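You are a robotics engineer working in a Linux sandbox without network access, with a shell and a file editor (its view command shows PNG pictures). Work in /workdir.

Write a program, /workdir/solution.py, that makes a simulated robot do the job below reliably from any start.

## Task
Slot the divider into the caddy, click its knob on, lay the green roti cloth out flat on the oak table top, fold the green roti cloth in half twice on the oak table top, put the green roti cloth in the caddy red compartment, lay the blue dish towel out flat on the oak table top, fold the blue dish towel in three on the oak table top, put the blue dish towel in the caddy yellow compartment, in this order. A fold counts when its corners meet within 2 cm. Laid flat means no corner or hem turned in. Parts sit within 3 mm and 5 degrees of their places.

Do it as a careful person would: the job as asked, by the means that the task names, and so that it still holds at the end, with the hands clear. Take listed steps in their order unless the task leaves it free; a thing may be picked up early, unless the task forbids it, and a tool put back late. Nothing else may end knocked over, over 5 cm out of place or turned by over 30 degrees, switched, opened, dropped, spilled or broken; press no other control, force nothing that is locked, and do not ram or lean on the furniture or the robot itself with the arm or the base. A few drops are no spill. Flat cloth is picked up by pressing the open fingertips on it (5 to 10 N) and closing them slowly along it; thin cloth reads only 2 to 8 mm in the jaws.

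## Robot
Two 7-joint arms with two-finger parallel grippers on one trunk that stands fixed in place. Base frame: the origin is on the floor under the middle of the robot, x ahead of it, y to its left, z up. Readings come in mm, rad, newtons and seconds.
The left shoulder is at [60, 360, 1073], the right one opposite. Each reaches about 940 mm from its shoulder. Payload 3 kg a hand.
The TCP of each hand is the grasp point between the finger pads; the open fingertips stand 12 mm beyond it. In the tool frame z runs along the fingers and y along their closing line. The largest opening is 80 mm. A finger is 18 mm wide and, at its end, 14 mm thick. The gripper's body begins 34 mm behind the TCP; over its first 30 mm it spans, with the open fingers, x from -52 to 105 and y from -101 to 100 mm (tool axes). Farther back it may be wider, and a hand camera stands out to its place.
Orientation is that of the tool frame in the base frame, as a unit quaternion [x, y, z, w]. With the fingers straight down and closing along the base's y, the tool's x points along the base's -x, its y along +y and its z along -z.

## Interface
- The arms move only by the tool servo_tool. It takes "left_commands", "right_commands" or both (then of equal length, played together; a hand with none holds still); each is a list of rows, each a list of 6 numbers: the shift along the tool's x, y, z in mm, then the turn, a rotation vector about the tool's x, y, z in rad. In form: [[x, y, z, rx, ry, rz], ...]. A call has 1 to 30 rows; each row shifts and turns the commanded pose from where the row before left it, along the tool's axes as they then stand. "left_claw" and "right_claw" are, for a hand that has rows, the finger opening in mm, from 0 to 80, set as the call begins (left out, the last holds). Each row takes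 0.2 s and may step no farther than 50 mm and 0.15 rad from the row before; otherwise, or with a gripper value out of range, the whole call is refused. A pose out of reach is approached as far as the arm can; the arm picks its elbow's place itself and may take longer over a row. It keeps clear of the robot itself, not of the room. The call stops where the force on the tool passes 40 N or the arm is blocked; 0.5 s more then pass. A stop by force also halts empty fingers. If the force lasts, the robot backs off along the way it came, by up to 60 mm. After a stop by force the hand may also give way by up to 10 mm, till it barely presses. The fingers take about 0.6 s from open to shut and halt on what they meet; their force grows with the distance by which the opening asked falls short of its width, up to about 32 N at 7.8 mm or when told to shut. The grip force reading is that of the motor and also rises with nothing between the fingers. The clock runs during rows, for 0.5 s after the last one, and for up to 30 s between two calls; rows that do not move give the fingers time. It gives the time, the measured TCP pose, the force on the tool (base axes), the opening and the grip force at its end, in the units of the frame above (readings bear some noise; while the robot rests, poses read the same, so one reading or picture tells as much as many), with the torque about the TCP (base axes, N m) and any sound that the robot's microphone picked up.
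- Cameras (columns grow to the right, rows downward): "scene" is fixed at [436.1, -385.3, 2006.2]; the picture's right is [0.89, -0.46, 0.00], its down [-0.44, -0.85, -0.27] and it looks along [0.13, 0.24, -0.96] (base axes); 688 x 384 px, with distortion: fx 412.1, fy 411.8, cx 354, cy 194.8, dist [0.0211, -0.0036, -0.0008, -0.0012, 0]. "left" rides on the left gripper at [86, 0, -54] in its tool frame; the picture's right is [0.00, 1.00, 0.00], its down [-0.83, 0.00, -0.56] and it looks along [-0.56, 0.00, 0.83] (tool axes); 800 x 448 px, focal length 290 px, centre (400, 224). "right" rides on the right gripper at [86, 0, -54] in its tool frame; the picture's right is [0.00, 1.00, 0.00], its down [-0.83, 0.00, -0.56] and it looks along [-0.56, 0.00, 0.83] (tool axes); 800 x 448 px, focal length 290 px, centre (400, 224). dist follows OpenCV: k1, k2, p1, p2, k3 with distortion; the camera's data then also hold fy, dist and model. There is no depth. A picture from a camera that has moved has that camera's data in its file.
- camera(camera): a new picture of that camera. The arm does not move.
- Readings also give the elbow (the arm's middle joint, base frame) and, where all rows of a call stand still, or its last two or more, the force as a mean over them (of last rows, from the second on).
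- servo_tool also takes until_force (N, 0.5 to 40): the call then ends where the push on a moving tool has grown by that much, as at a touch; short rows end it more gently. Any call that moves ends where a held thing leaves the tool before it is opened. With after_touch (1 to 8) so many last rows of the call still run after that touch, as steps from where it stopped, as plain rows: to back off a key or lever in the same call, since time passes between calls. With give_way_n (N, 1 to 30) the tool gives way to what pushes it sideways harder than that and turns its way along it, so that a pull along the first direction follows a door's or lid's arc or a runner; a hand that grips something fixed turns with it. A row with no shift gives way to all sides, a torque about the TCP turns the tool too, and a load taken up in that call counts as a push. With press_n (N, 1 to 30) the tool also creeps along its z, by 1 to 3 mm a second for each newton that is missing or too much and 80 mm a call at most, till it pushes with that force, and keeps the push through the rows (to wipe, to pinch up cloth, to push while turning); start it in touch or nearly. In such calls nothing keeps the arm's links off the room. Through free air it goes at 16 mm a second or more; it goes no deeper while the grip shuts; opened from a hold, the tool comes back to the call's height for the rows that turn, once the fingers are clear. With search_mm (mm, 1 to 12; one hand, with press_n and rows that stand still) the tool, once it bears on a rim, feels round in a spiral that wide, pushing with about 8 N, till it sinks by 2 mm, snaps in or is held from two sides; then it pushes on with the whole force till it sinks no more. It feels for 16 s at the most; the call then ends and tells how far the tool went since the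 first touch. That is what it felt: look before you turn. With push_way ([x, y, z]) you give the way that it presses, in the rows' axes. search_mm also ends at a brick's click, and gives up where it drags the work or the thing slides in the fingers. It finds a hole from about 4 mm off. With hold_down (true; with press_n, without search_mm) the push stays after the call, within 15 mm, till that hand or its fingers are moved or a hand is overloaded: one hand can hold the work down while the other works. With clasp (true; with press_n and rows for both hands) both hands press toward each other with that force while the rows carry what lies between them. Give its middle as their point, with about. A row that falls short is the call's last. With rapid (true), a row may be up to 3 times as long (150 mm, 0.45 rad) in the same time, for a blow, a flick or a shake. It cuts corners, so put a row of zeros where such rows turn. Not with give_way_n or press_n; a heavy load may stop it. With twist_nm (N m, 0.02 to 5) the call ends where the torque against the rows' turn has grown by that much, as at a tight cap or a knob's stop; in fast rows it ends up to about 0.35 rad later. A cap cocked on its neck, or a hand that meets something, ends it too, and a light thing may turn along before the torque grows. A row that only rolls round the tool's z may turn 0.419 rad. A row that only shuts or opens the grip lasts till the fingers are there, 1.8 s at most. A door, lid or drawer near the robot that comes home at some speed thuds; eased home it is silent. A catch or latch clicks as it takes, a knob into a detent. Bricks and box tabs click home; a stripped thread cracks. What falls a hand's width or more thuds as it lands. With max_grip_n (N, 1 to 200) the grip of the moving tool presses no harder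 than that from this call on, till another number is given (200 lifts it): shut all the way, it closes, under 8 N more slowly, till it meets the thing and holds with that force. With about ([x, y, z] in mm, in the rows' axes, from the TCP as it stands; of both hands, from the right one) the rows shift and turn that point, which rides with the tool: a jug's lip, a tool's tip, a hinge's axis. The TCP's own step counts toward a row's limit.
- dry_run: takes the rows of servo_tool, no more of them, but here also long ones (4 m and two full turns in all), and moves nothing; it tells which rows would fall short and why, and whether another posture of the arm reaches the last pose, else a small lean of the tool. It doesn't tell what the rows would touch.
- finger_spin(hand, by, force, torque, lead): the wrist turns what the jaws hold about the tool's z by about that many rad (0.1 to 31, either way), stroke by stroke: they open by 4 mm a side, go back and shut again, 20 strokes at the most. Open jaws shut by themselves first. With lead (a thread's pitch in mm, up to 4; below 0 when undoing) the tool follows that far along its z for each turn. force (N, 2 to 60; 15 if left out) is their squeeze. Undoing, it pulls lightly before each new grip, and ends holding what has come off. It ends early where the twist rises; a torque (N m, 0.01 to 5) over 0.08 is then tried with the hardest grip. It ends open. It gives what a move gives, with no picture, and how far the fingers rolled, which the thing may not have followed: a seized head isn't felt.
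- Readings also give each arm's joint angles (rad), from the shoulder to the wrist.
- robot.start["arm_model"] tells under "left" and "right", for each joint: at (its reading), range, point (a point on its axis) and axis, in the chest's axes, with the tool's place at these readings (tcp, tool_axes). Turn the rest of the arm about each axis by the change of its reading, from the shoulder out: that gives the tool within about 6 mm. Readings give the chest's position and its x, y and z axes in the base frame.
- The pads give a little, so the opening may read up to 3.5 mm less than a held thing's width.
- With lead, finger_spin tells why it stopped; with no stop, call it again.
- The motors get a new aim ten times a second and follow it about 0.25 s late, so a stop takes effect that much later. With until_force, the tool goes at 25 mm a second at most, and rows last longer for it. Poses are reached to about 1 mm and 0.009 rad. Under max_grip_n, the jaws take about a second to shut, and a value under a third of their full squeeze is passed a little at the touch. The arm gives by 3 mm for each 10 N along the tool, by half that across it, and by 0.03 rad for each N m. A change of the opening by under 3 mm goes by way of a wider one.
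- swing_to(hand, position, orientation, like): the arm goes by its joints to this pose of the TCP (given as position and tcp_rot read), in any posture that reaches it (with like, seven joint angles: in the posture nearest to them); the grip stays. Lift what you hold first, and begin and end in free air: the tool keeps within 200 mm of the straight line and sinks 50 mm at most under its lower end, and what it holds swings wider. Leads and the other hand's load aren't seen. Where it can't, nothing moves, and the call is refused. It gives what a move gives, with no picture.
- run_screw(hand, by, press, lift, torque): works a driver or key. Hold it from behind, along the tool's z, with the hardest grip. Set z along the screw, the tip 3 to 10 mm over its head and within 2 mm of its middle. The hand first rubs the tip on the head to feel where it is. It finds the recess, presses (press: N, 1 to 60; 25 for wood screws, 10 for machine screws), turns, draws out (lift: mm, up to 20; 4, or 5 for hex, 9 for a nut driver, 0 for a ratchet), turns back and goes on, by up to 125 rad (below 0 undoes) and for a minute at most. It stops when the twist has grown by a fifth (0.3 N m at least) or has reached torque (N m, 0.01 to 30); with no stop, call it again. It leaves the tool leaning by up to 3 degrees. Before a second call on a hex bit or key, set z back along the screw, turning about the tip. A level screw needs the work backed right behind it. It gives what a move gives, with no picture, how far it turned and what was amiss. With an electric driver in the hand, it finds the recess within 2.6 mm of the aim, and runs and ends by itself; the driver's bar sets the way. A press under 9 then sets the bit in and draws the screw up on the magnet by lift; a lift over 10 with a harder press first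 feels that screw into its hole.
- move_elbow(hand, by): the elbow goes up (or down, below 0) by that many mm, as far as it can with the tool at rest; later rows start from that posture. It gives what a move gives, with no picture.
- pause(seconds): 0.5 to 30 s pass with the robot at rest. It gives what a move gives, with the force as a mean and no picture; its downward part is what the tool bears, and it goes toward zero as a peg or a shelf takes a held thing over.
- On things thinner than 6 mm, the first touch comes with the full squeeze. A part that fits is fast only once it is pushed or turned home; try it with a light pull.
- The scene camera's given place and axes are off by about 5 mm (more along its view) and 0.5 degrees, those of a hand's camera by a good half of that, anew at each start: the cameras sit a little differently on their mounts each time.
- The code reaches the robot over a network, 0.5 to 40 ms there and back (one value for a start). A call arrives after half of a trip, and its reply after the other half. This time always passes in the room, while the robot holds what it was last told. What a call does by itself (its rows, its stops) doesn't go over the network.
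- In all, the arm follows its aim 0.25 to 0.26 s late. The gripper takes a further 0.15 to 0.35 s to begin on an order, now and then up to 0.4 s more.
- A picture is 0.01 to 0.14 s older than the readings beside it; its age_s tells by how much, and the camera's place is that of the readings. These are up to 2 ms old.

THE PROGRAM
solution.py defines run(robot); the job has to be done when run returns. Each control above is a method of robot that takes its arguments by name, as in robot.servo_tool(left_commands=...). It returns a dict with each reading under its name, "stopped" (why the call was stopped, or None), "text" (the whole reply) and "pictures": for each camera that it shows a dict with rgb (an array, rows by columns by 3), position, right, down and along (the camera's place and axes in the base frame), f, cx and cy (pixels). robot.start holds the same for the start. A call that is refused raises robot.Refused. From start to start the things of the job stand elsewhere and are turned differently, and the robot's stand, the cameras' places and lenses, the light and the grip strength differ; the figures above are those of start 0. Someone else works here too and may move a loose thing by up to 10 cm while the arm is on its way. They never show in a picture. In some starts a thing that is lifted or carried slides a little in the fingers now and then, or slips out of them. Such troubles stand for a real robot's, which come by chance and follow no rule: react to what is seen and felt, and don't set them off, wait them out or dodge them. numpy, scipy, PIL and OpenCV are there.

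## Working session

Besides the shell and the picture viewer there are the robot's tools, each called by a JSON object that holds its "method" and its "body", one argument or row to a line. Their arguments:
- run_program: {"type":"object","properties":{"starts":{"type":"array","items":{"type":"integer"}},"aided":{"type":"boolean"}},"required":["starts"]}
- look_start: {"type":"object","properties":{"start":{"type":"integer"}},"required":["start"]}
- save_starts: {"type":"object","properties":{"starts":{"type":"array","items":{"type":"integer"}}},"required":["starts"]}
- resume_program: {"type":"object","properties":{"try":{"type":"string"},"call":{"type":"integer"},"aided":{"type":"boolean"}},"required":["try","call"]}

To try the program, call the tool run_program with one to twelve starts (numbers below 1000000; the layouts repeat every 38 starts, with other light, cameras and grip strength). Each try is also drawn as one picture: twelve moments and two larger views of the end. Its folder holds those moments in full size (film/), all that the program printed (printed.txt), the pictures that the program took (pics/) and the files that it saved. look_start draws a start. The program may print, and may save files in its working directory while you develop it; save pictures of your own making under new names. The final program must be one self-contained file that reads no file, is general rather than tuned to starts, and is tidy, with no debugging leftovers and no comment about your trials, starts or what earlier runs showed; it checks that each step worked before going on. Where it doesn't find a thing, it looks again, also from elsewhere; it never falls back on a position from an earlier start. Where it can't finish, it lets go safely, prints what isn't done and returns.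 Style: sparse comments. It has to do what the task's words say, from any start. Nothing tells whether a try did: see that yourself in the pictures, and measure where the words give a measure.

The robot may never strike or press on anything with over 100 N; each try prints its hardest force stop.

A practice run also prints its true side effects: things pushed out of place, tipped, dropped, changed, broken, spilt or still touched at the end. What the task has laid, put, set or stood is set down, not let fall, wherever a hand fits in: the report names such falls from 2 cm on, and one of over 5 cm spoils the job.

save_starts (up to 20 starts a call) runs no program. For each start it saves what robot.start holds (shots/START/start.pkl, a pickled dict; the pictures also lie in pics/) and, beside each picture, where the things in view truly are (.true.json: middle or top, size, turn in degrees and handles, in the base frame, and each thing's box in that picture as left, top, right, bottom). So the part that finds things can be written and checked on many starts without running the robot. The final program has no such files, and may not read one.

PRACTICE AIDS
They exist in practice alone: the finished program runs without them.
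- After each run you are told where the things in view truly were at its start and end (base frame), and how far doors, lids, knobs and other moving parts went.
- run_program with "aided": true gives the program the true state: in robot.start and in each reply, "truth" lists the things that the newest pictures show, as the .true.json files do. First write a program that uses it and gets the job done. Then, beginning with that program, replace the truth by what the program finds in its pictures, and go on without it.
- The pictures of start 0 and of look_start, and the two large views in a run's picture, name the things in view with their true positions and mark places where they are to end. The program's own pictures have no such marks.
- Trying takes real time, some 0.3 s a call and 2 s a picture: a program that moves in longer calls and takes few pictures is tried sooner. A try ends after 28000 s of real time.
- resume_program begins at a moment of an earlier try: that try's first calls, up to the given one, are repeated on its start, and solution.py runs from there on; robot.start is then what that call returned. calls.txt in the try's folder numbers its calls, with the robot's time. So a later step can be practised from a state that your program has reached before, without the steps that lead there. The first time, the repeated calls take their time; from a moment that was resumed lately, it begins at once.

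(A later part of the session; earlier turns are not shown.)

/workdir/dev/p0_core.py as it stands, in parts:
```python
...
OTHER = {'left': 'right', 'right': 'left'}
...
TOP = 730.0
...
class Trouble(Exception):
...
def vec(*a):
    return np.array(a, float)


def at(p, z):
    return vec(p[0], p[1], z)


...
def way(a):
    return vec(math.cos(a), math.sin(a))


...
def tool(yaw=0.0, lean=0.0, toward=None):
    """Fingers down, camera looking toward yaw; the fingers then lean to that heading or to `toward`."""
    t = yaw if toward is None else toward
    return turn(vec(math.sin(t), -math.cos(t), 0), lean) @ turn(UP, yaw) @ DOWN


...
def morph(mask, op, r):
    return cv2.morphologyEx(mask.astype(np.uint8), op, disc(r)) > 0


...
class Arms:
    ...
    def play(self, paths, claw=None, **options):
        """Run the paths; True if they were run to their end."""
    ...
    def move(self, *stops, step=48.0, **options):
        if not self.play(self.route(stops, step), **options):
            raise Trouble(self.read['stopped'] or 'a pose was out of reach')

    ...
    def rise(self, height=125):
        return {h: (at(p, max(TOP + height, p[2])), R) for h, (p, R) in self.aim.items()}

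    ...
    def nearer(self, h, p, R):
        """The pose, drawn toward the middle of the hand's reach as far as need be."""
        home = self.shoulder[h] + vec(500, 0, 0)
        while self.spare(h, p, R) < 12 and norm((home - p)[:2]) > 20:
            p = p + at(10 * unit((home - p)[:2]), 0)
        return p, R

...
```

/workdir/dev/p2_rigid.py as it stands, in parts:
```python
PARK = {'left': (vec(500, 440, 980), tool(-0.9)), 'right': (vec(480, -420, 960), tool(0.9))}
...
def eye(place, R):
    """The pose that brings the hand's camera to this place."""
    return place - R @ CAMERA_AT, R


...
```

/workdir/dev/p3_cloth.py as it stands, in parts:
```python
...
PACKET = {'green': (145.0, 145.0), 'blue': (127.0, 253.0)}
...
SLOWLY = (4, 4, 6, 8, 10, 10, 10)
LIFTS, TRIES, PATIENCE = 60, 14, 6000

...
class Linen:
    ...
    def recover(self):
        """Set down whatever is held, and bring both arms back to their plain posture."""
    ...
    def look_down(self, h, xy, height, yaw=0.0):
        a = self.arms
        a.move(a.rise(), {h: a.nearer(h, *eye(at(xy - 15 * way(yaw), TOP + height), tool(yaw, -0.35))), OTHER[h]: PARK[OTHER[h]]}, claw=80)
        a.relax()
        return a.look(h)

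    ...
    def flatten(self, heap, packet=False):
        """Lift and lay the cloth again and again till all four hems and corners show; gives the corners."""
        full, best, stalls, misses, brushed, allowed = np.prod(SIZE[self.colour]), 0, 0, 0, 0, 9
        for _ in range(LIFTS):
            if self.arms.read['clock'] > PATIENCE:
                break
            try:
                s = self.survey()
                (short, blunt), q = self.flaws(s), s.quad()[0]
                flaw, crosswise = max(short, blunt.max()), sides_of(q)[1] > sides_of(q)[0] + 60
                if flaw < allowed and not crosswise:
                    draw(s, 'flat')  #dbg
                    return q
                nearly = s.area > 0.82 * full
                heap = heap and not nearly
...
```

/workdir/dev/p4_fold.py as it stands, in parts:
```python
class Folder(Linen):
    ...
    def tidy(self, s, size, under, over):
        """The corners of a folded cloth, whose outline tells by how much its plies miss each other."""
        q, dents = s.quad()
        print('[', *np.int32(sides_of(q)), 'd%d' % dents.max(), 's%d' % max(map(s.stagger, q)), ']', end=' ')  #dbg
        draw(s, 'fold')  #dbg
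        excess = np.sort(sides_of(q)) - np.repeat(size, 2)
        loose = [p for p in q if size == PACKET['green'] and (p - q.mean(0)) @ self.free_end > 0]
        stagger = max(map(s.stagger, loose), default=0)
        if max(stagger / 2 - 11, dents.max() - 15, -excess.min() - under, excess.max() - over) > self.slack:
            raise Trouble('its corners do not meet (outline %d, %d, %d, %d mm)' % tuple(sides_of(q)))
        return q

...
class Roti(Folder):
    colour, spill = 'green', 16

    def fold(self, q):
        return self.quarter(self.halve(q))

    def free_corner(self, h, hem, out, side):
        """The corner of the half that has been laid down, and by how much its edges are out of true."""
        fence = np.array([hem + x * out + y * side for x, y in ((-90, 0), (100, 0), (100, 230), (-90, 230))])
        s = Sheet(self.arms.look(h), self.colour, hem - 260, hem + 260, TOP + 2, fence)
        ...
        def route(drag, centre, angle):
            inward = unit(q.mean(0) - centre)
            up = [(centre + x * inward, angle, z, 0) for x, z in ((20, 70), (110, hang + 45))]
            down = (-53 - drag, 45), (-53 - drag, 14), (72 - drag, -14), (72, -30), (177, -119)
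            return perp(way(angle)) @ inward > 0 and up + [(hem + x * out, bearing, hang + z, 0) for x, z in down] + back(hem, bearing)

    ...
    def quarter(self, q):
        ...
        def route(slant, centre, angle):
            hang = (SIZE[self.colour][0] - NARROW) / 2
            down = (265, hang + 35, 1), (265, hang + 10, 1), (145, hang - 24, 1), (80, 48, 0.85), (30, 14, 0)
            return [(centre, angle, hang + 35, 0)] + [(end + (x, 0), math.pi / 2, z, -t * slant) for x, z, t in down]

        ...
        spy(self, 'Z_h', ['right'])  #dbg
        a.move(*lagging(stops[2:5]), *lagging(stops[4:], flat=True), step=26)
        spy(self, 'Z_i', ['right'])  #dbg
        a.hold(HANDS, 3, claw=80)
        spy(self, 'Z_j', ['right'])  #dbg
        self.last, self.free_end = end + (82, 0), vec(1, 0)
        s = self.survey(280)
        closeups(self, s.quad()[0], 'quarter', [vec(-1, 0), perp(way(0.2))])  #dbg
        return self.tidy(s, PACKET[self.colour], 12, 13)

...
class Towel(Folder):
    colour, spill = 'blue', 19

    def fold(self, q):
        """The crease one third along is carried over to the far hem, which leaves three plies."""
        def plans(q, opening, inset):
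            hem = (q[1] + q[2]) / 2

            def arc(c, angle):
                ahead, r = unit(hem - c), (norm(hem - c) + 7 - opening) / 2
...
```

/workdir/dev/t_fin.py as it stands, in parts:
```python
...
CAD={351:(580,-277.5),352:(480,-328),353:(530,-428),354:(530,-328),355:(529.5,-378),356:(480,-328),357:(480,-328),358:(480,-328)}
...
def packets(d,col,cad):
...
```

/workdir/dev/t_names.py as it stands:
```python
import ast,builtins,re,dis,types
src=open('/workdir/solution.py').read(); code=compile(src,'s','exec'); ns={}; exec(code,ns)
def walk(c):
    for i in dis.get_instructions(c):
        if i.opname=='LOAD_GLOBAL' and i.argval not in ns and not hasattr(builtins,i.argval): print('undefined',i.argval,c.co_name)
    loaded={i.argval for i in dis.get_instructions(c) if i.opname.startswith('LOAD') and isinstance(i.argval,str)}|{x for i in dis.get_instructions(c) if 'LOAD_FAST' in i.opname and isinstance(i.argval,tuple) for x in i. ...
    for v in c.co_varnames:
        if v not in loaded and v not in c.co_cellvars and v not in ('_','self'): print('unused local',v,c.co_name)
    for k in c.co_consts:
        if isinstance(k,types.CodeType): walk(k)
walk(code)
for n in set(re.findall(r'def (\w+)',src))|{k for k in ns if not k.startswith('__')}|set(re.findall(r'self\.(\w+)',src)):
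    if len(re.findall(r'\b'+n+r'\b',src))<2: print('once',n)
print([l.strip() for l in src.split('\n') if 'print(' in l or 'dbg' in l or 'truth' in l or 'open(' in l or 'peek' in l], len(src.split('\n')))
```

View /workdir/view/green.png

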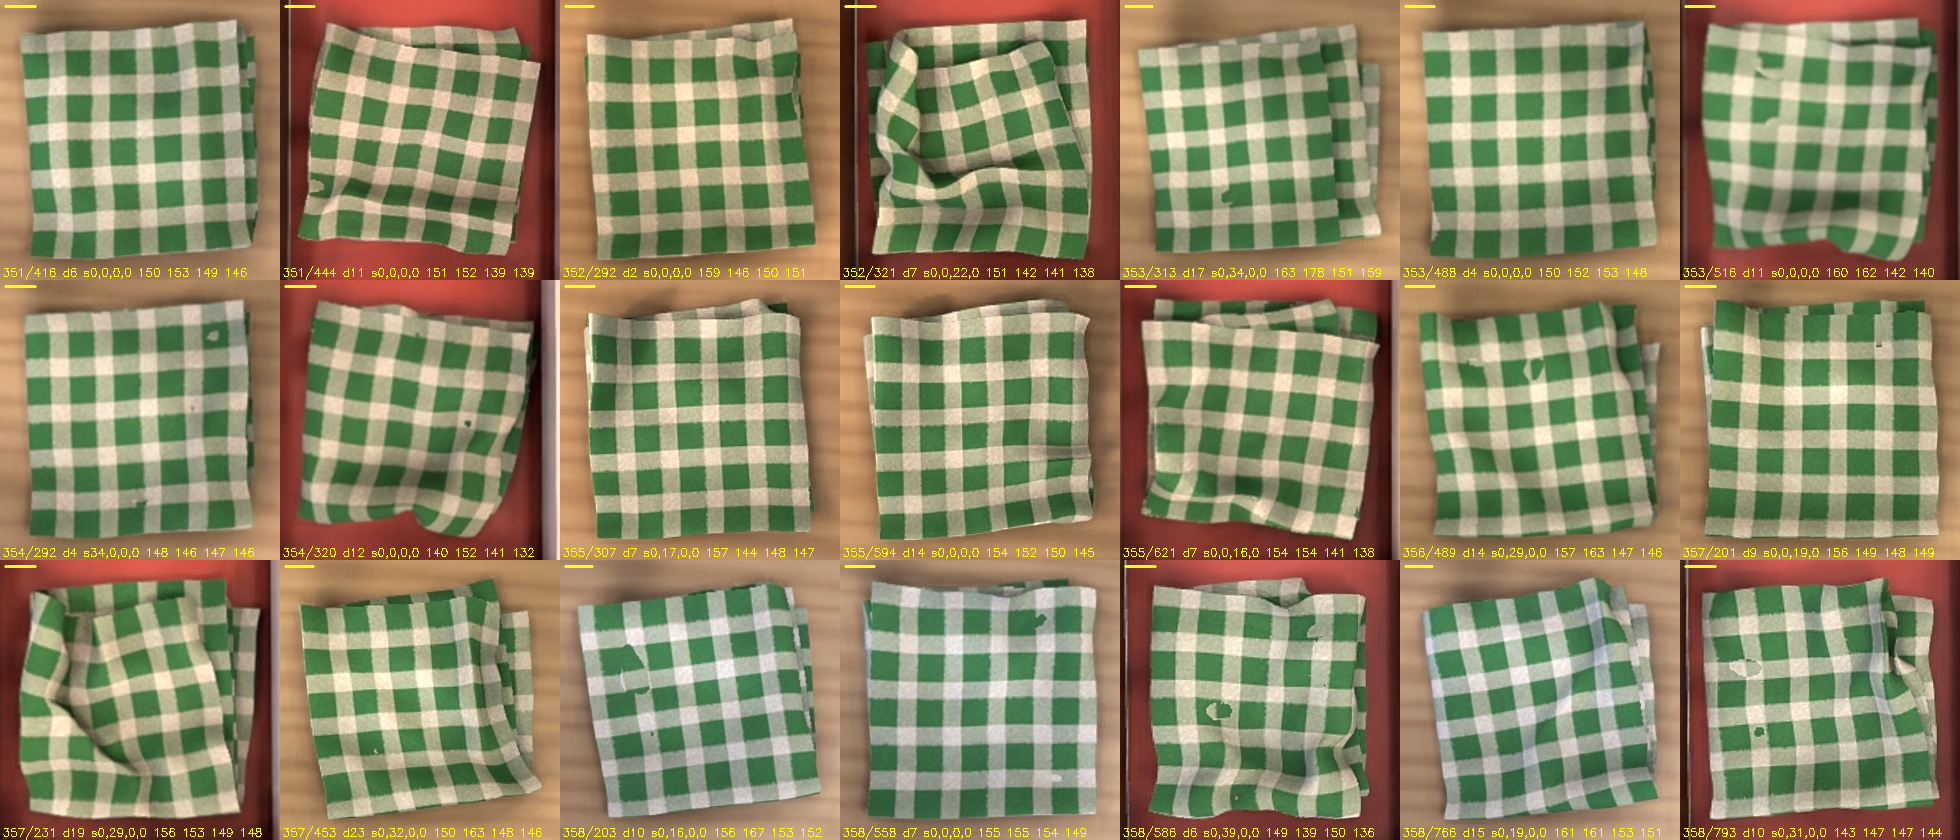

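View /workdir/view/blue.png

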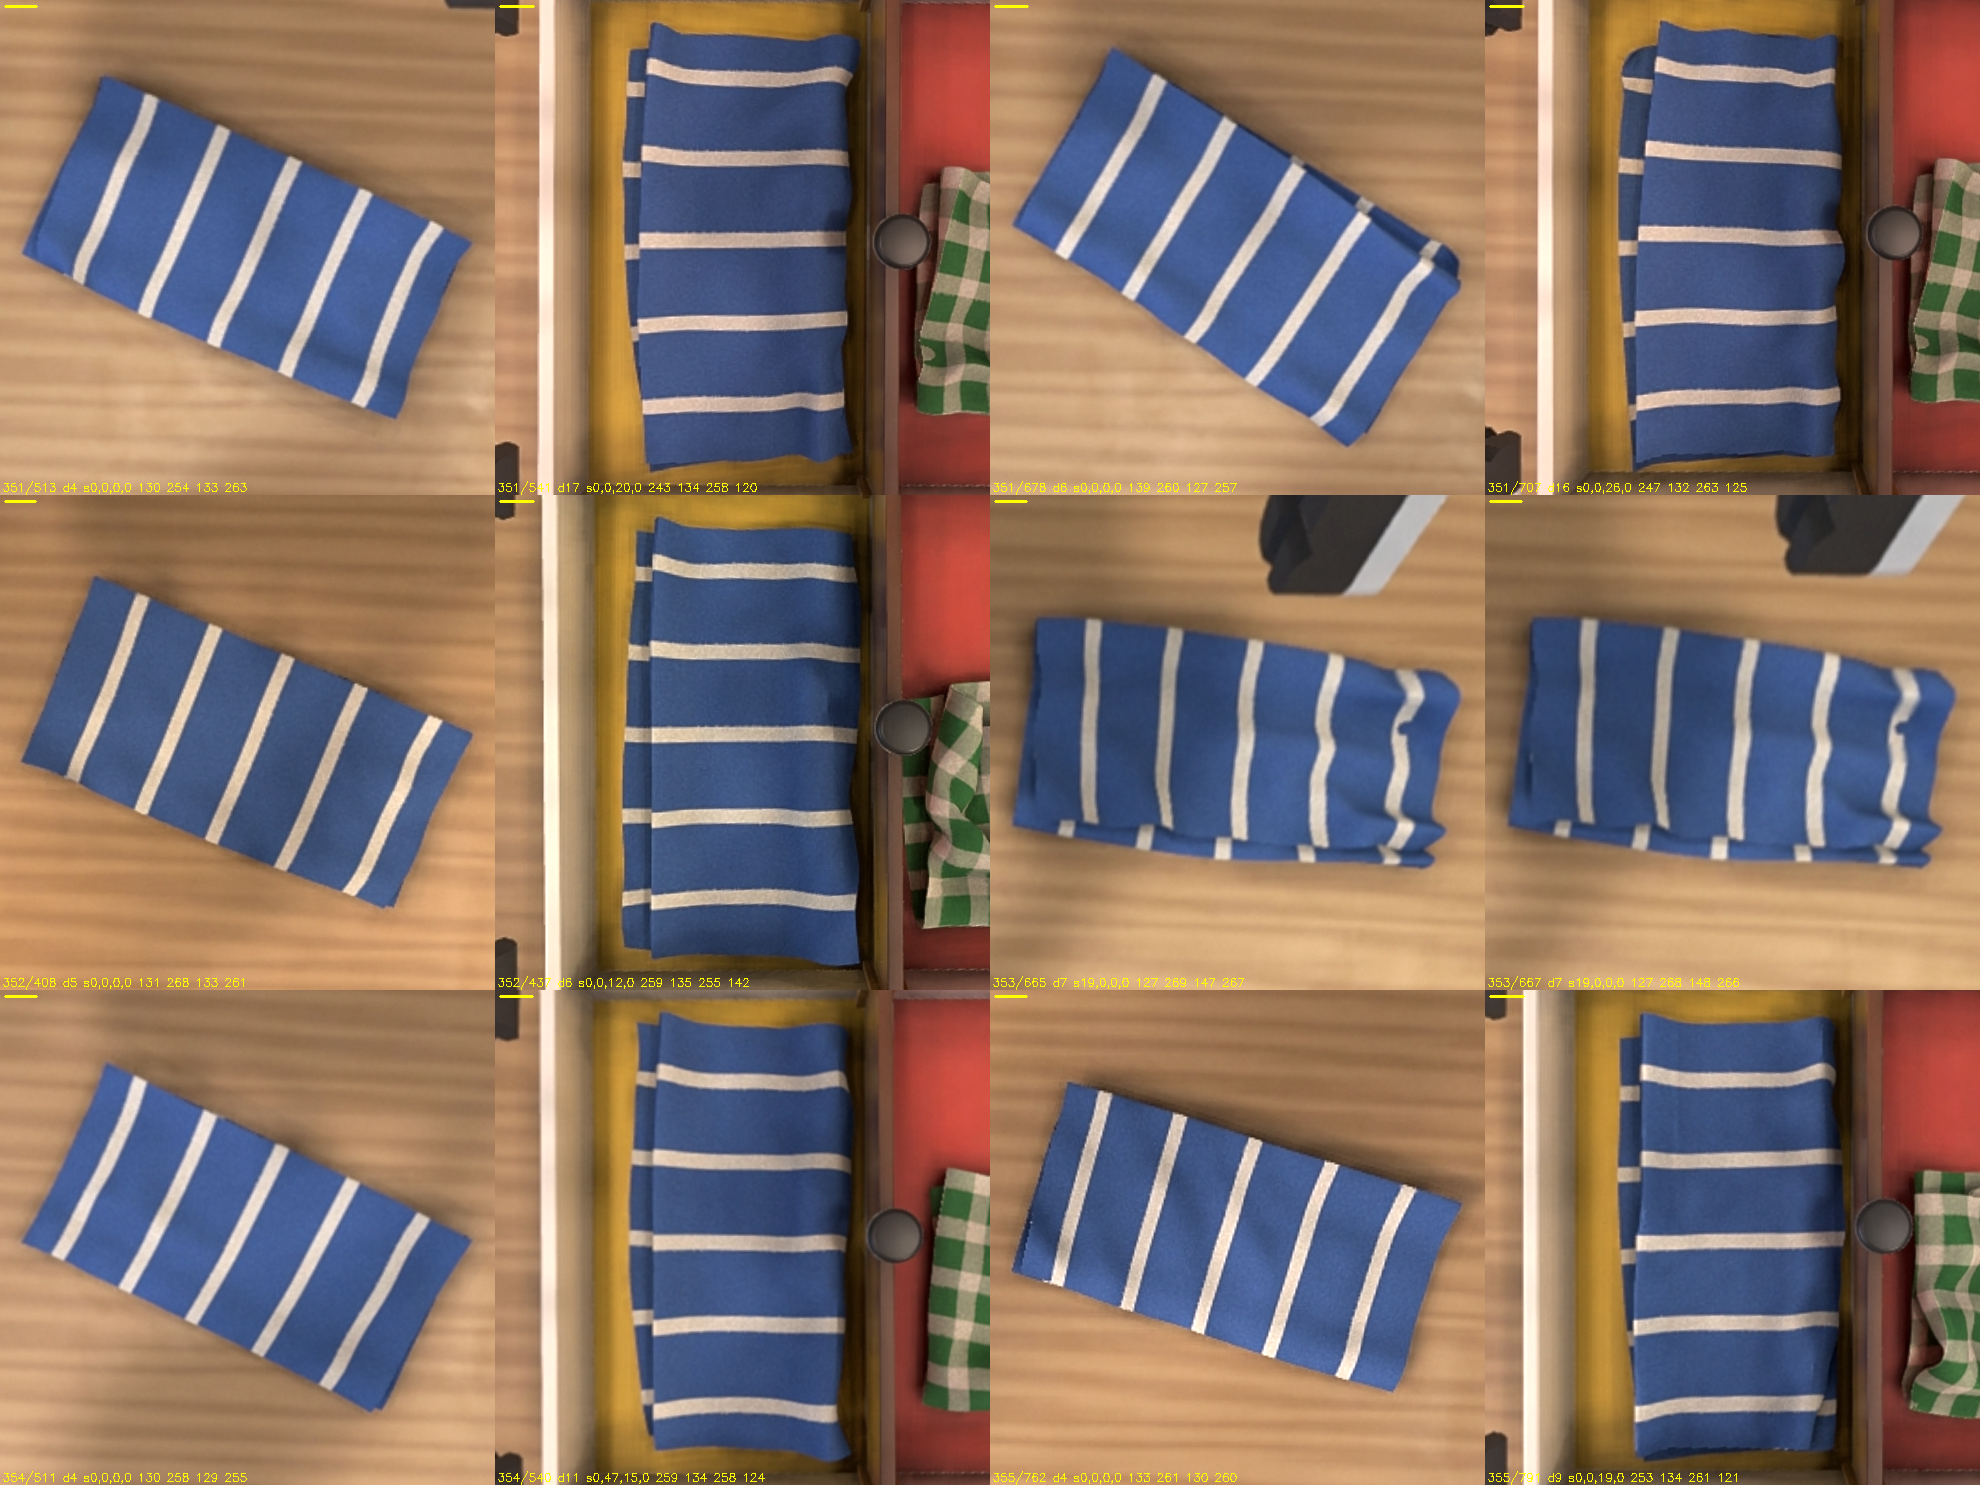

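```bash
cd /workdir; for s in 355 356 358; do echo == $s; python - <<E
L=[l.split() for l in open('runs/052_start$s/calls.txt') if l[0].isdigit()]
ab={'servo_tool':'s','camera':'C','dry_run':'D','swing_to':'W'}
for i,l in enumerate(L):
    if l[3]=='swing_to' and i+2<len(L) and L[i+2][3]=='swing_to':
        print(l[0],l[1],' '.join(ab.get(L[k][3],'?')+('%.1f'%(float(L[k][1])-float(L[k-1][1])) if L[k][3]=='servo_tool' else '') for k in range(i-24,i+1)))
E
done; cat > dev/t_coh.py <<'E'
exec(open('/workdir/dev/t_fin.py').read().split("if __name__")[0])
for d in sorted(glob.glob('/workdir/runs/052*')):
    for n,v,s,z in packets(d,'green',np.array(CAD[int(d[-3:])])):
        g = cv2.Sobel(s.ink, cv2.CV_32F, 1, 0) + 1j * cv2.Sobel(s.ink, cv2.CV_32F, 0, 1)
        w = np.abs(g) ** 2 * m.morph(s.mask, cv2.MORPH_ERODE, 5) * np.exp(4j * np.angle(g))
        print(d[-3:],n,'in' if z>735 else '  ','%.2f'%(abs(w.sum())/abs(w).sum()),end=' | ')
E
cat > dev/t_coh2.py <<'E'
exec(open('/workdir/dev/t_pk.py').read().split("col=sys.argv")[0])
for d in sorted(glob.glob('/workdir/runs/05[01]*')+glob.glob('/workdir/runs/048*')):
    for n,v,s,z,i in packets(d,'green'):
        if not i: continue
        g = cv2.Sobel(s.ink, cv2.CV_32F, 1, 0) + 1j * cv2.Sobel(s.ink, cv2.CV_32F, 0, 1)
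        w = np.abs(g) ** 2 * m.morph(s.mask, cv2.MORPH_ERODE, 5) * np.exp(4j * np.angle(g))
        print(d[-12:-9],d[-3:],n,'%.2f'%(abs(w.sum())/abs(w).sum()),end=' | ')
E
timeout 60 python dev/t_coh2.py > /tmp/c2 2>&1 & python dev/t_coh.py; wait; echo; cat /tmp/c2 | cut -c1-1500; sed -n 22,60p dev/p1_sheet.py
```

```text
== 355
122 196.9 s4.1 C D s4.8 s0.9 s1.6 s1.4 s1.0 s1.2 s1.0 s3.7 C D s3.7 s1.0 s1.2 s1.4 s0.9 s1.7 s0.8 s0.7 s0.8 s0.6 s1.5 W
270 488.6 s1.4 s0.9 s1.1 s1.2 s1.3 s1.3 s1.3 s1.7 s1.6 s1.3 s1.8 s0.7 s1.1 s5.9 s3.6 s1.1 s4.1 s2.2 s4.2 W C s1.5 s0.7 s0.9 W
386 713.0 s2.1 s1.2 s1.8 s1.2 s1.3 s1.3 s1.3 s1.3 s1.4 s1.7 s1.2 s1.7 s1.4 s1.1 s1.7 s5.9 s3.6 s1.1 s3.7 s1.9 s0.9 s1.4 s0.7 s0.7 W
== 356
68 93.2 s1.1 s3.3 C C s1.2 s1.5 s1.1 s0.9 s1.5 C s3.8 C s1.7 C s1.0 s4.5 s0.9 s1.3 s1.3 s2.9 s3.3 s1.5 s0.7 s1.1 W
105 163.6 s5.7 s0.9 s3.7 s1.5 s3.1 C s2.0 C D s7.6 s1.0 s1.5 s1.3 s1.3 s5.9 s3.7 s1.8 s2.1 s0.9 s0.7 s1.1 s2.3 s0.7 s1.2 W
160 284.0 s3.1 s3.9 s1.7 s1.1 s4.4 C D s4.9 s1.1 s1.2 s1.3 s5.9 s6.6 s1.3 s3.5 C C s3.6 s2.6 s6.3 C s1.5 s0.7 s0.7 W
273 522.3 s4.7 s3.9 s1.7 s0.9 s3.5 C D s4.3 s1.0 s1.2 s1.3 s1.7 s6.4 s1.3 s4.2 C C s3.0 s1.7 s5.6 C s1.5 s0.7 s0.9 W
441 861.6 s0.8 s1.1 s0.7 s1.1 s1.1 s1.3 s1.3 s1.4 s1.1 s1.1 s1.6 s1.4 s0.7 s1.4 s5.9 s3.9 s1.1 s3.7 s1.9 s3.6 C s1.6 s0.7 s1.6 W
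465 905.8 W s0.7 W s3.7 C s1.9 s4.1 s0.9 s1.3 s1.3 s2.1 s1.7 s3.5 C s1.1 s4.2 s0.9 s1.6 s1.3 s5.9 s1.1 s1.5 s0.9 s1.2 W
581 1121.3 s1.1 s1.2 s1.5 s0.8 s1.1 s1.1 s1.3 s1.3 s1.3 s1.0 s1.1 s1.4 s1.1 s1.3 s0.9 s5.9 s2.9 s1.1 s3.7 s2.2 s1.2 s1.3 s0.7 s0.8 W
== 358
174 304.4 s2.2 s1.8 s1.7 s1.2 s1.1 s1.1 s1.4 s1.3 s1.0 s1.2 s0.9 s1.9 s0.7 s1.7 s5.9 s3.3 s1.1 s3.8 s2.3 s4.3 C s2.3 s0.7 s0.9 W
311 577.3 s1.3 s1.3 s0.9 s0.9 s2.5 s0.7 s1.1 s1.1 s1.3 s1.1 s1.2 s1.6 s1.6 s5.5 s1.8 s5.9 s4.1 s1.9 s3.8 s2.1 s0.9 s1.3 s0.9 s0.7 W
326 606.2 s5.9 s4.1 s1.9 s3.8 s2.1 s0.9 s1.3 s0.9 s0.7 W s1.1 W s3.4 C s1.9 s4.3 s0.9 s1.3 s1.3 s6.0 s1.0 s1.5 s0.9 s1.3 W
534 997.1 s1.6 s1.3 s1.3 s1.3 s1.3 s1.2 s1.3 s1.2 s1.2 s1.5 s1.2 s1.2 s1.5 s6.9 s1.1 s4.1 s1.8 s1.1 s1.1 s2.7 C s1.4 s0.7 s0.7 W
735 1378.0 s0.9 s1.3 s1.3 s1.3 s1.4 s1.2 s1.2 s1.2 s1.3 s1.2 s1.2 s1.3 s1.5 s6.2 s1.1 s4.1 s1.7 s1.9 s1.1 s1.9 C s1.4 s0.7 s0.8 W
351 416    0.61 | 351 444 in 0.56 | 352 292    0.61 | 352 321 in 0.34 | 353 313    0.59 | 353 488    0.62 | 353 516 in 0.51 | 354 292    0.60 | 354 320 in 0.51 | 355 307    0.64 | 355 594    0.62 | 355 621 in 0.52 | 356 489    0.56 | 357 201    0.62 | 357 231 in 0.41 | 357 453    0.54 | 358 203    0.64 | 358 558    0.64 | 358 586 in 0.55 | 358 766    0.60 | 358 793 in 0.54 | 
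048 341 44 0.60 | 048 343 92 0.48 | 048 344 120 0.60 | 048 345 37 0.61 | 048 348 91 0.56 | 050 333 44 0.55 | 050 341 45 0.57 | 050 343 44 0.52 | 050 344 52 0.56 | 050 347 40 0.58 | 050 348 41 0.28 | 051 335 48 0.58 | 051 341 47 0.62 | 051 343 48 0.57 | 051 344 59 0.59 | 051 346 51 0.50 | 
        self.lo, self.colour = np.array(lo, float), colour
        self.img, seen = view.plan(lo, hi, z)
        warm, red, _ = against_oak(self.img, seen)
        dyes = {'green': (red < -0.42) & (warm - red > -0.12), 'blue': (warm < -0.85) & (warm - red < -0.35)}
        dyes = {k: morph(m & seen, cv2.MORPH_OPEN, 1) for k, m in dyes.items()}
        gap = {k: ndimage.distance_transform_edt(~m) if m.any() else np.full(m.shape, 999.0) for k, m in dyes.items()}
        mask = seen & (warm < -0.2) & (gap[colour] < 24) & (gap[colour] <= np.minimum(*gap.values()))
        if fence is not None:
            mask &= cv2.fillConvexPoly(np.zeros(mask.shape, np.uint8), np.int32(fence - self.lo), 1) > 0
        mask = ndimage.binary_fill_holes(morph(morph(mask, cv2.MORPH_CLOSE, 2), cv2.MORPH_OPEN, 2))
        labels, n = ndimage.label(mask)
        self.mask = labels == 1 + np.argmax(np.bincount(labels.ravel())[1:]) if n else mask
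        self.area = int(self.mask.sum())
        if self.area < 1500:
            self.area = 0
            return
        self.whole = not (morph(self.mask, cv2.MORPH_DILATE, 3) & ~seen).any()
        self.middle = self.lo + ndimage.center_of_mass(self.mask)[::-1]
        self.ink = blur(red if colour == 'green' else warm, 1.0)
        self.trace()
        peak = np.abs(self.bend) >= ndimage.maximum_filter1d(np.abs(self.bend), 25, mode='wrap')
        self.kinks = np.flatnonzero(peak & (np.abs(self.bend) > 0.62))
        self.corners = [Corner(self, k) for k in self.kinks if self.bend[k] > 0.85]
        self.hems = self.find_hems()

    def sample(self, img, points):
        return ndimage.map_coordinates(img, np.moveaxis((points - self.lo)[..., ::-1], -1, 0), order=1)

    def trace(self):
        c = max(cv2.findContours(self.mask.astype(np.uint8), cv2.RETR_EXTERNAL, cv2.CHAIN_APPROX_NONE)[0], key=len)[::-1, 0]
        c = ndimage.gaussian_filter1d(c.astype(float), 1.5, axis=0, mode='wrap')
        c = np.vstack([c, c[:1]])
        s = np.r_[0, np.cumsum(np.linalg.norm(np.diff(c, axis=0), axis=1))]
        c = self.rim = self.lo + np.stack([np.interp(np.arange(0, s[-1]), s, c[:, k]) for k in (0, 1)], 1)
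        back, ahead = c - np.roll(c, 14, 0), np.roll(c, -14, 0) - c
        self.bend = wrap(np.arctan2(ahead[:, 1], ahead[:, 0]) - np.arctan2(back[:, 1], back[:, 0]))
        t = np.roll(c, -6, 0) - np.roll(c, 6, 0)
        self.along = t / (np.linalg.norm(t, axis=1, keepdims=True) + 1e-9)
        self.inward = np.stack([-self.along[:, 1], self.along[:, 0]], 1)
```

View /workdir/runs/052_start354/film.png

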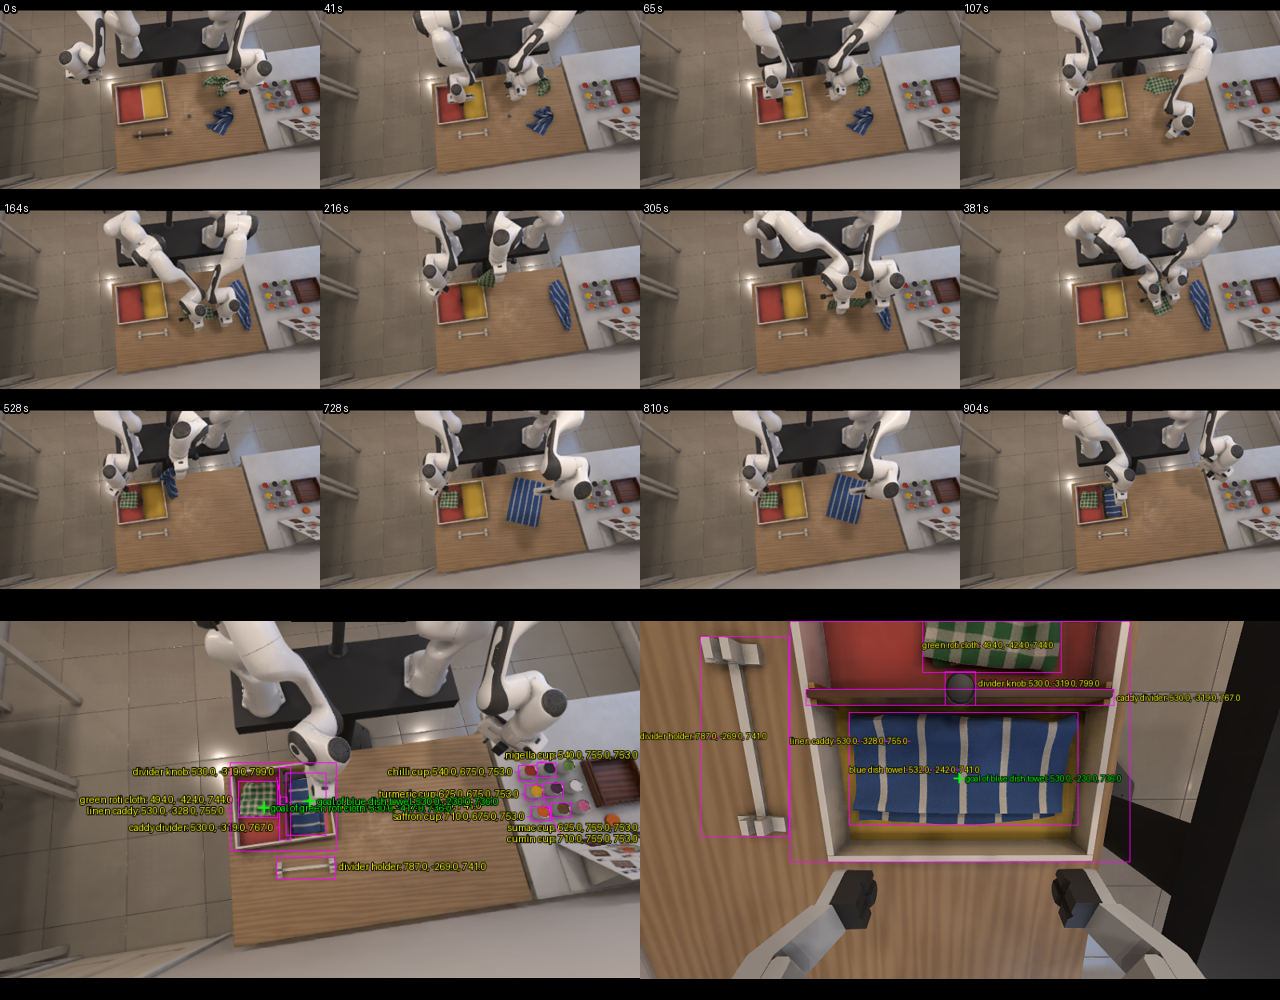

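```bash
cd /workdir; python - <<'E'
def sub(f, pairs):
    s=open(f).read()
    for a,b in pairs:
        assert s.count(a)==1,(f,a,s.count(a))
        s=s.replace(a,b)
    open(f,'w').write(s)
sub('dev/p1_sheet.py',[("""* np.exp(4j * np.angle(g))
""","""* np.exp(4j * np.angle(g))
        self.smoothness = abs(weave.sum()) / (np.abs(weave).sum() + 1e-9)
""")])
sub('dev/p3_cloth.py',[
("60, 14, 6000","60, 14, 5400"),
("""        a.move(a.rise(), {h: a.nearer(h, *eye(at(xy - 15 * way(yaw), TOP + height), tool(yaw, -0.35))), OTHER[h]: PARK[OTHER[h]]}, claw=80)
""","""        goal = {h: a.nearer(h, *eye(at(xy - 15 * way(yaw), TOP + height), tool(yaw, -0.35))), OTHER[h]: PARK[OTHER[h]]}
        if not a.play(a.route([a.rise(), goal]), claw=80):
            self.recover()
            a.move(a.rise(), goal, claw=80)
"""),
("""> PATIENCE:
                break
""","""> PATIENCE:
                raise Trouble('time has run out')
"""),
])
sub('dev/p4_fold.py',[
("""        loose = [p for p in q if size == PACKET['green'] and (p - q.mean(0)) @ self.free_end > 0]
        stagger = max(map(s.stagger, loose), default=0)
        if max(stagger / 2 - 11, dents.max() - 15, -excess.min() - under, excess.max() - over) > self.slack:
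""","""        faults = [dents.max() - self.dent, -excess.min() - under, excess.max() - over]
        if size == PACKET['green']:
            faults += [44 - 100 * s.smoothness] + [s.stagger(p) / 2 - 11 for p in q if (p - q.mean(0)) @ self.free_end > 0]
        if max(faults) > self.slack:
"""),
("whose outline tells by how much","whose outline and weave tell by how much"),
("colour, spill = 'green', 16","colour, spill, dent = 'green', 16, 15"),
("colour, spill = 'blue', 19","colour, spill, dent = 'blue', 19, 21"),
("return self.tidy(s, PACKET[self.colour], 12, 13)","return self.tidy(s, PACKET[self.colour], 12, 14)"),
])
E
FINAL=1 dev/build.sh p0_core.py p1_solid.py p1_sheet.py p2_rigid.py p3_cloth.py p4_fold.py p5_main.py; python dev/t_names.py
grep -n "class FS" -A3 dev/t_mock3.py dev/t_mock2.py dev/t_mock.py dev/t_opt.py | head -8
cat > dev/t_chk.py <<'E'
exec(open('/workdir/dev/t_fin.py').read().split("if __name__")[0])
col=sys.argv[1]; C=m.Roti if col=='green' else m.Towel; F=C.__new__(C); F.free_end=m.vec(1,0); F.slack=0.5
for d in sorted(glob.glob('/workdir/runs/052*')):
    for n,v,s,z in packets(d,col,np.array(CAD[int(d[-3:])])):
        try: F.tidy(s,m.PACKET[col],*((20,F.spill) if z>735 else (12,14) if col=='green' else (16,18))); r='ok'
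        except m.Trouble: r='NO'
        print(d[-3:],n,'in' if z>735 else 'table',r,end=' | ')
print()
E
python dev/t_chk.py green > /tmp/g & python dev/t_chk.py blue; wait; cat /tmp/g
sed -i 's/^class FS:.*$/&\n    smoothness=0.6/' dev/t_mock3.py; timeout 100 python dev/t_mock3.py 2>&1 | tail -6 | cut -c1-200
diff dev/sol_052.py solution.py; grep -n '#\|"""' solution.py | cut -c1-150; head -20 solution.py
```

```text
1601 ../solution.py
unused local view edges
unused local pose edges
unused local opening plans
unused local opening plans
["print(f'Starting over with the {self.colour} cloth: {reason}')", "print(f'Not done ({reason}):', '; '.join(STEPS[fitted + sum(cloth.done for cloth in cloths):]))", "print(f'The hands may not be clear ({reason})')"] 1602
dev/t_mock3.py:2:class FS:
dev/t_mock3.py-3-    area=1
dev/t_mock3.py-4-    def __init__(s,q): s.q=q
dev/t_mock3.py-5-    def quad(s): return s.q,np.zeros(4)
351 513 table ok | 351 541 in ok | 351 678 table ok | 351 707 in ok | 352 408 table ok | 352 437 in ok | 353 665 table NO | 353 667 table NO | 354 511 table ok | 354 540 in ok | 355 762 table ok | 355 791 in ok | 
351 416 table ok | 351 444 in ok | 352 292 table ok | 352 321 in NO | 353 313 table NO | 353 488 table ok | 353 516 in NO | 354 292 table ok | 354 320 in ok | 355 307 table ok | 355 594 table ok | 355 621 in ok | 356 489 table NO | 357 201 table ok | 357 231 in NO | 357 453 table NO | 358 203 table NO | 358 558 table ok | 358 586 in NO | 358 766 table NO | 358 793 in NO | 
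0 green 14 [680. -50.] ok  [0. 0.] | 0 blue 0 [680. -50.] ok  [0. 0.] | 
29 green 14 [780.   0.] ok  [0. 0.] | 29 blue 0 [780.   0.] ok  [0. 0.] | 
26 green 14 [580. -50.] ok  [0. 0.] | 26 blue 0 [580. -50.] ok  [0. 0.] | 
3 green 14 [730. -50.] ok  [0. 0.] | 3 blue 0 [730. -50.] ok  [0. 0.] | 
4 green 14 [630.   0.] ok  [0. 0.] | 4 blue 0 [630.   0.] ok  [0. 0.] | 
5 green 14 [630.   0.] ok  [0. 0.] | 5 blue 0 [630.   0.] ok  [0. 0.] | 
538a539
>         self.smoothness = abs(weave.sum()) / (np.abs(weave).sum() + 1e-9)
902c903
< LIFTS, TRIES, PATIENCE = 60, 14, 1330
---
> LIFTS, TRIES, PATIENCE = 60, 14, 5400
970c971,974
<         a.move(a.rise(), {h: a.nearer(h, *eye(at(xy - 15 * way(yaw), TOP + height), tool(yaw, -0.35))), OTHER[h]: PARK[OTHER[h]]}, claw=80)
---
>         goal = {h: a.nearer(h, *eye(at(xy - 15 * way(yaw), TOP + height), tool(yaw, -0.35))), OTHER[h]: PARK[OTHER[h]]}
>         if not a.play(a.route([a.rise(), goal]), claw=80):
>             self.recover()
>             a.move(a.rise(), goal, claw=80)
1263c1267
<                 break
---
>                 raise Trouble('time has run out')
1336c1340
<         """The corners of a folded cloth, whose outline tells by how much its plies miss each other."""
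---
>         """The corners of a folded cloth, whose outline and weave tell by how much its plies miss each other."""
1339,1341c1343,1346
<         loose = [p for p in q if size == PACKET['green'] and (p - q.mean(0)) @ self.free_end > 0]
<         stagger = max(map(s.stagger, loose), default=0)
<         if max(stagger / 2 - 11, dents.max() - 15, -excess.min() - under, excess.max() - over) > self.slack:
---
>         faults = [dents.max() - self.dent, -excess.min() - under, excess.max() - over]
>         if size == PACKET['green']:
>             faults += [44 - 100 * s.smoothness] + [s.stagger(p) / 2 - 11 for p in q if (p - q.mean(0)) @ self.free_end > 0]
>         if max(faults) > self.slack:
1389c1394
<     colour, spill = 'green', 16
---
>     colour, spill, dent = 'green', 16, 15
1482c1487
<         return self.tidy(s, PACKET[self.colour], 12, 13)
---
>         return self.tidy(s, PACKET[self.colour], 12, 14)
1526c1531
<     colour, spill = 'blue', 19
---
>     colour, spill, dent = 'blue', 19, 21
62:    """Fingers down, camera looking toward yaw; the fingers then lean to that heading or to `toward`."""
85:    """A hand camera's picture, with the camera's pose corrected by its mount error."""
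111:        """Pixels inside the picture that the fingers do not cover."""
119:        """The picture laid on the level z: columns run along x from lo, rows along y."""
149:        """How much reach is left at this pose."""
154:        """The last joint's turn away from the middle of its range."""
170:        """Row-by-row poses through stops, each a dict of hand: pose; the hands keep pace."""
188:        """Run the paths; True if they were run to their end."""
215:        """Move toward stop until something pushes back; True if it did."""
219:        """The pose to ask for so that the hand, with its present error, gets to this one."""
245:        """The pose, leaning outward as far as the reach calls for."""
254:        """The pose, drawn toward the middle of the hand's reach as far as need be."""
261:        """Swing to a pose in the plain elbow-up posture."""
270:        """Undo a twist that has crept into an upper arm."""
308:    """The caddy's white lines: both edges of its rim and of the strip under the slot."""
321:    """A thing made of convex pieces, known by its dark silhouette in one colour channel."""
342:    """Points on a shape's edges, their normals in the picture and where the picture brightens along them."""
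366:    """Vary place(x) till the shape's edges lie on the pictures'; gives the pose and the share of them that do."""
385:    """Fit a thing that stands on the table."""
390:    """Fit a thing that can only slide and turn in the plane with this normal."""
396:    """The logarithms of red over blue, of red over green and of green itself."""
411:    """The cells of each patch as column and row, the largest patch first."""
467:    """The middle of the table: where a rectangle of its size covers the most oak."""
480:    """A tip of a cloth's outline; `square` tells how much it looks like a corner of the weave."""
495:    """The outline of a cloth on the table, counterclockwise in steps of 1 mm, with its hems and corners."""
547:        """Stretches of the outline that run with the weave, as first index and length."""
563:        """The four corners of the least rectangle round the outline, counterclockwise from the near right one."""
569:        """Corners where the outline's four sides would meet, and by how much each side falls in at most."""
583:        """How far apart the tips of several plies show round this corner of the outline."""
599:    """Points on the hand's body and on its fingers, in the tool frame."""
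605:    """The pose that brings the hand's camera to this place."""
614:    """The table and the caddy on it, and the fitting of the caddy's parts by the right hand."""
625:        """Where the left hand sees the slot from the side."""
643:        """Find the table and the caddy, and learn from the caddy how the hand cameras sit."""
668:        """Follow the caddy, which slides easily; False if it is not where it was."""
678:        """The left camera's view of the slot, with the caddy found anew if it has been moved."""
701:        """Look for a thing that stands on the table, from one place after another."""
711:        """How far these points stay from the table, the wall behind it and the things on it."""
725:        """Of grips with their costs, the cheapest that is in reach and has room on its way in."""
749:        """Close in on a thing, look again, grip it and ease it up; gives its pose and the hand's, or None."""
775:        """Where the held thing now sits in the right hand's frame."""
782:        """The right hand's pose that brings the held thing to this place in the caddy."""
793:        """Whether the left camera sees this part level in the middle of the slot, at this height."""
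801:        """Work the near end in between its ribs, draw it up to the wall, then work the far end in."""
847:        """Bring the knob over the peg and push till it clicks."""
865:        """Set a knob that only the left hand reaches down nearer."""
911:    """Two points on the line that cuts this side of a quadrangle, and the opposite one, at that share."""
919:    """How far two hands lean apart so that one arm clears the other."""
932:    """A place on the table for a cloth: u runs away from the robot, v to the left."""
943:    """Finding a cloth and laying it out flat."""
956:        """Set down whatever is held, and bring both arms back to their plain posture."""
979:        """The cloth's outline from above, from elsewhere if it is not wholly in sight."""
1005:        """Bear down; with level, rock each hand till its two fingertips share the load."""
1016:        """Press on the cloth and close, first by small steps, in which the finger toward `still` stays put.
1017:        True if each hand has a fold of cloth that is not wedged; else the fingers smooth it out again."""
1043:        """A pose for a pinch at p, leaning about the closing line if reach or the caddy call for it."""
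1049:        """Share two grips out between the hands; each camera looks along its way."""
1058:        """Ways to lift the cloth by two points: score, grips, the way into the cloth, its length that way."""
1100:        """Where a cloth of this size lies best within reach of both hands."""
1112:        """Both hands on a line, the left one toward angle, their fingers tilted about it."""
1119:        """Poses for both hands through stops of centre, angle, height and tilt."""
1138:        """Lift by two grips, pull taut, shake and lay down dragging, maybe other side up; None if out of reach."""
1164:        # The rear fingers wipe the hem forward, or it may fall back onto the cloth.
1173:        """Pin the cloth behind a turned-up corner with one finger and brush it open with the other; False if out of reach."""
1193:        """Single grips on the cloth, the best first: behind its corners and other tips, then on any part of it."""
1204:        """Lift by one point and lay down dragging, that point first; the right hand fetches it from afar."""
1236:        """Draw the cloth out across the working place."""
1243:        """Move the cloth to the table's left end if it lies where another is to be worked on."""
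1255:        """By how much the outline falls short of the cloth's full shape: at its worst side, and at each corner."""
1263:        """Lift and lay the cloth again and again till all four hems and corners show; gives the corners."""
1307:    """What the folding and stowing of both cloths have in common."""
1315:        """Of plans, each two points to pinch and a route from there, the first in reach: its grips, stops and sweep."""
1330:        """Pinch with both hands, looking again after a miss; gives the stops to come and their sweep."""
1340:        """The corners of a folded cloth, whose outline and weave tell by how much its plies miss each other."""
1354:        """A view of the compartment from above, and whether the caddy was found in it."""
1375:        """Lay flat, fold and stow; whatever goes wrong on the way, start over."""
1400:        """The corner of the half that has been laid down, and by how much its edges are out of true."""
1411:        """Hang the cloth up by a hem, lay its lower half down, turn back and lay the held corners on the free ones.
1412:        The lower hem is left showing a little, so that the fingers can bear on both plies for the next fold."""
1446:        """Narrow jaws start the crease on its line, from the closed side on; the right hand then straddles its open end."""
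1463:        """Lift the halved cloth by its middle line and lay it down dragging, aslant so that the plies rest on each other.
1464:        The right hand has gathered more cloth, and lags by as much."""
1490:        """The grip at the packet's last crease, the poses that bring it over its compartment and those that lay it in."""
1501:        """The first way of stowing that is within reach and clear of the caddy."""
1514:        """Pinch all plies with the right hand and lay the packet into its compartment, dragging."""
1534:        """The crease one third along is carried over to the far hem, which leaves three plies."""
1550:        """Pinch all plies at the near side, turn, and draw the packet in over the caddy's rim."""
1575:    """Set down whatever is held, and take the hands up and away."""
import itertools
import math
from functools import partial

import cv2
import numpy as np
from scipy import ndimage, optimize
from scipy.spatial.transform import Rotation as Rot

HANDS = ('left', 'right')
OTHER = {'left': 'right', 'right': 'left'}
SIDE = {'left': 1, 'right': -1}
UP = np.array([0.0, 0.0, 1.0])
DOWN = np.diag([-1.0, 1.0, -1.0])
CAMERA_AT = np.array([86.0, 0.0, -54.0])
TIP = 12.0
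TOP = 730.0
STRETCH = 708.0
```

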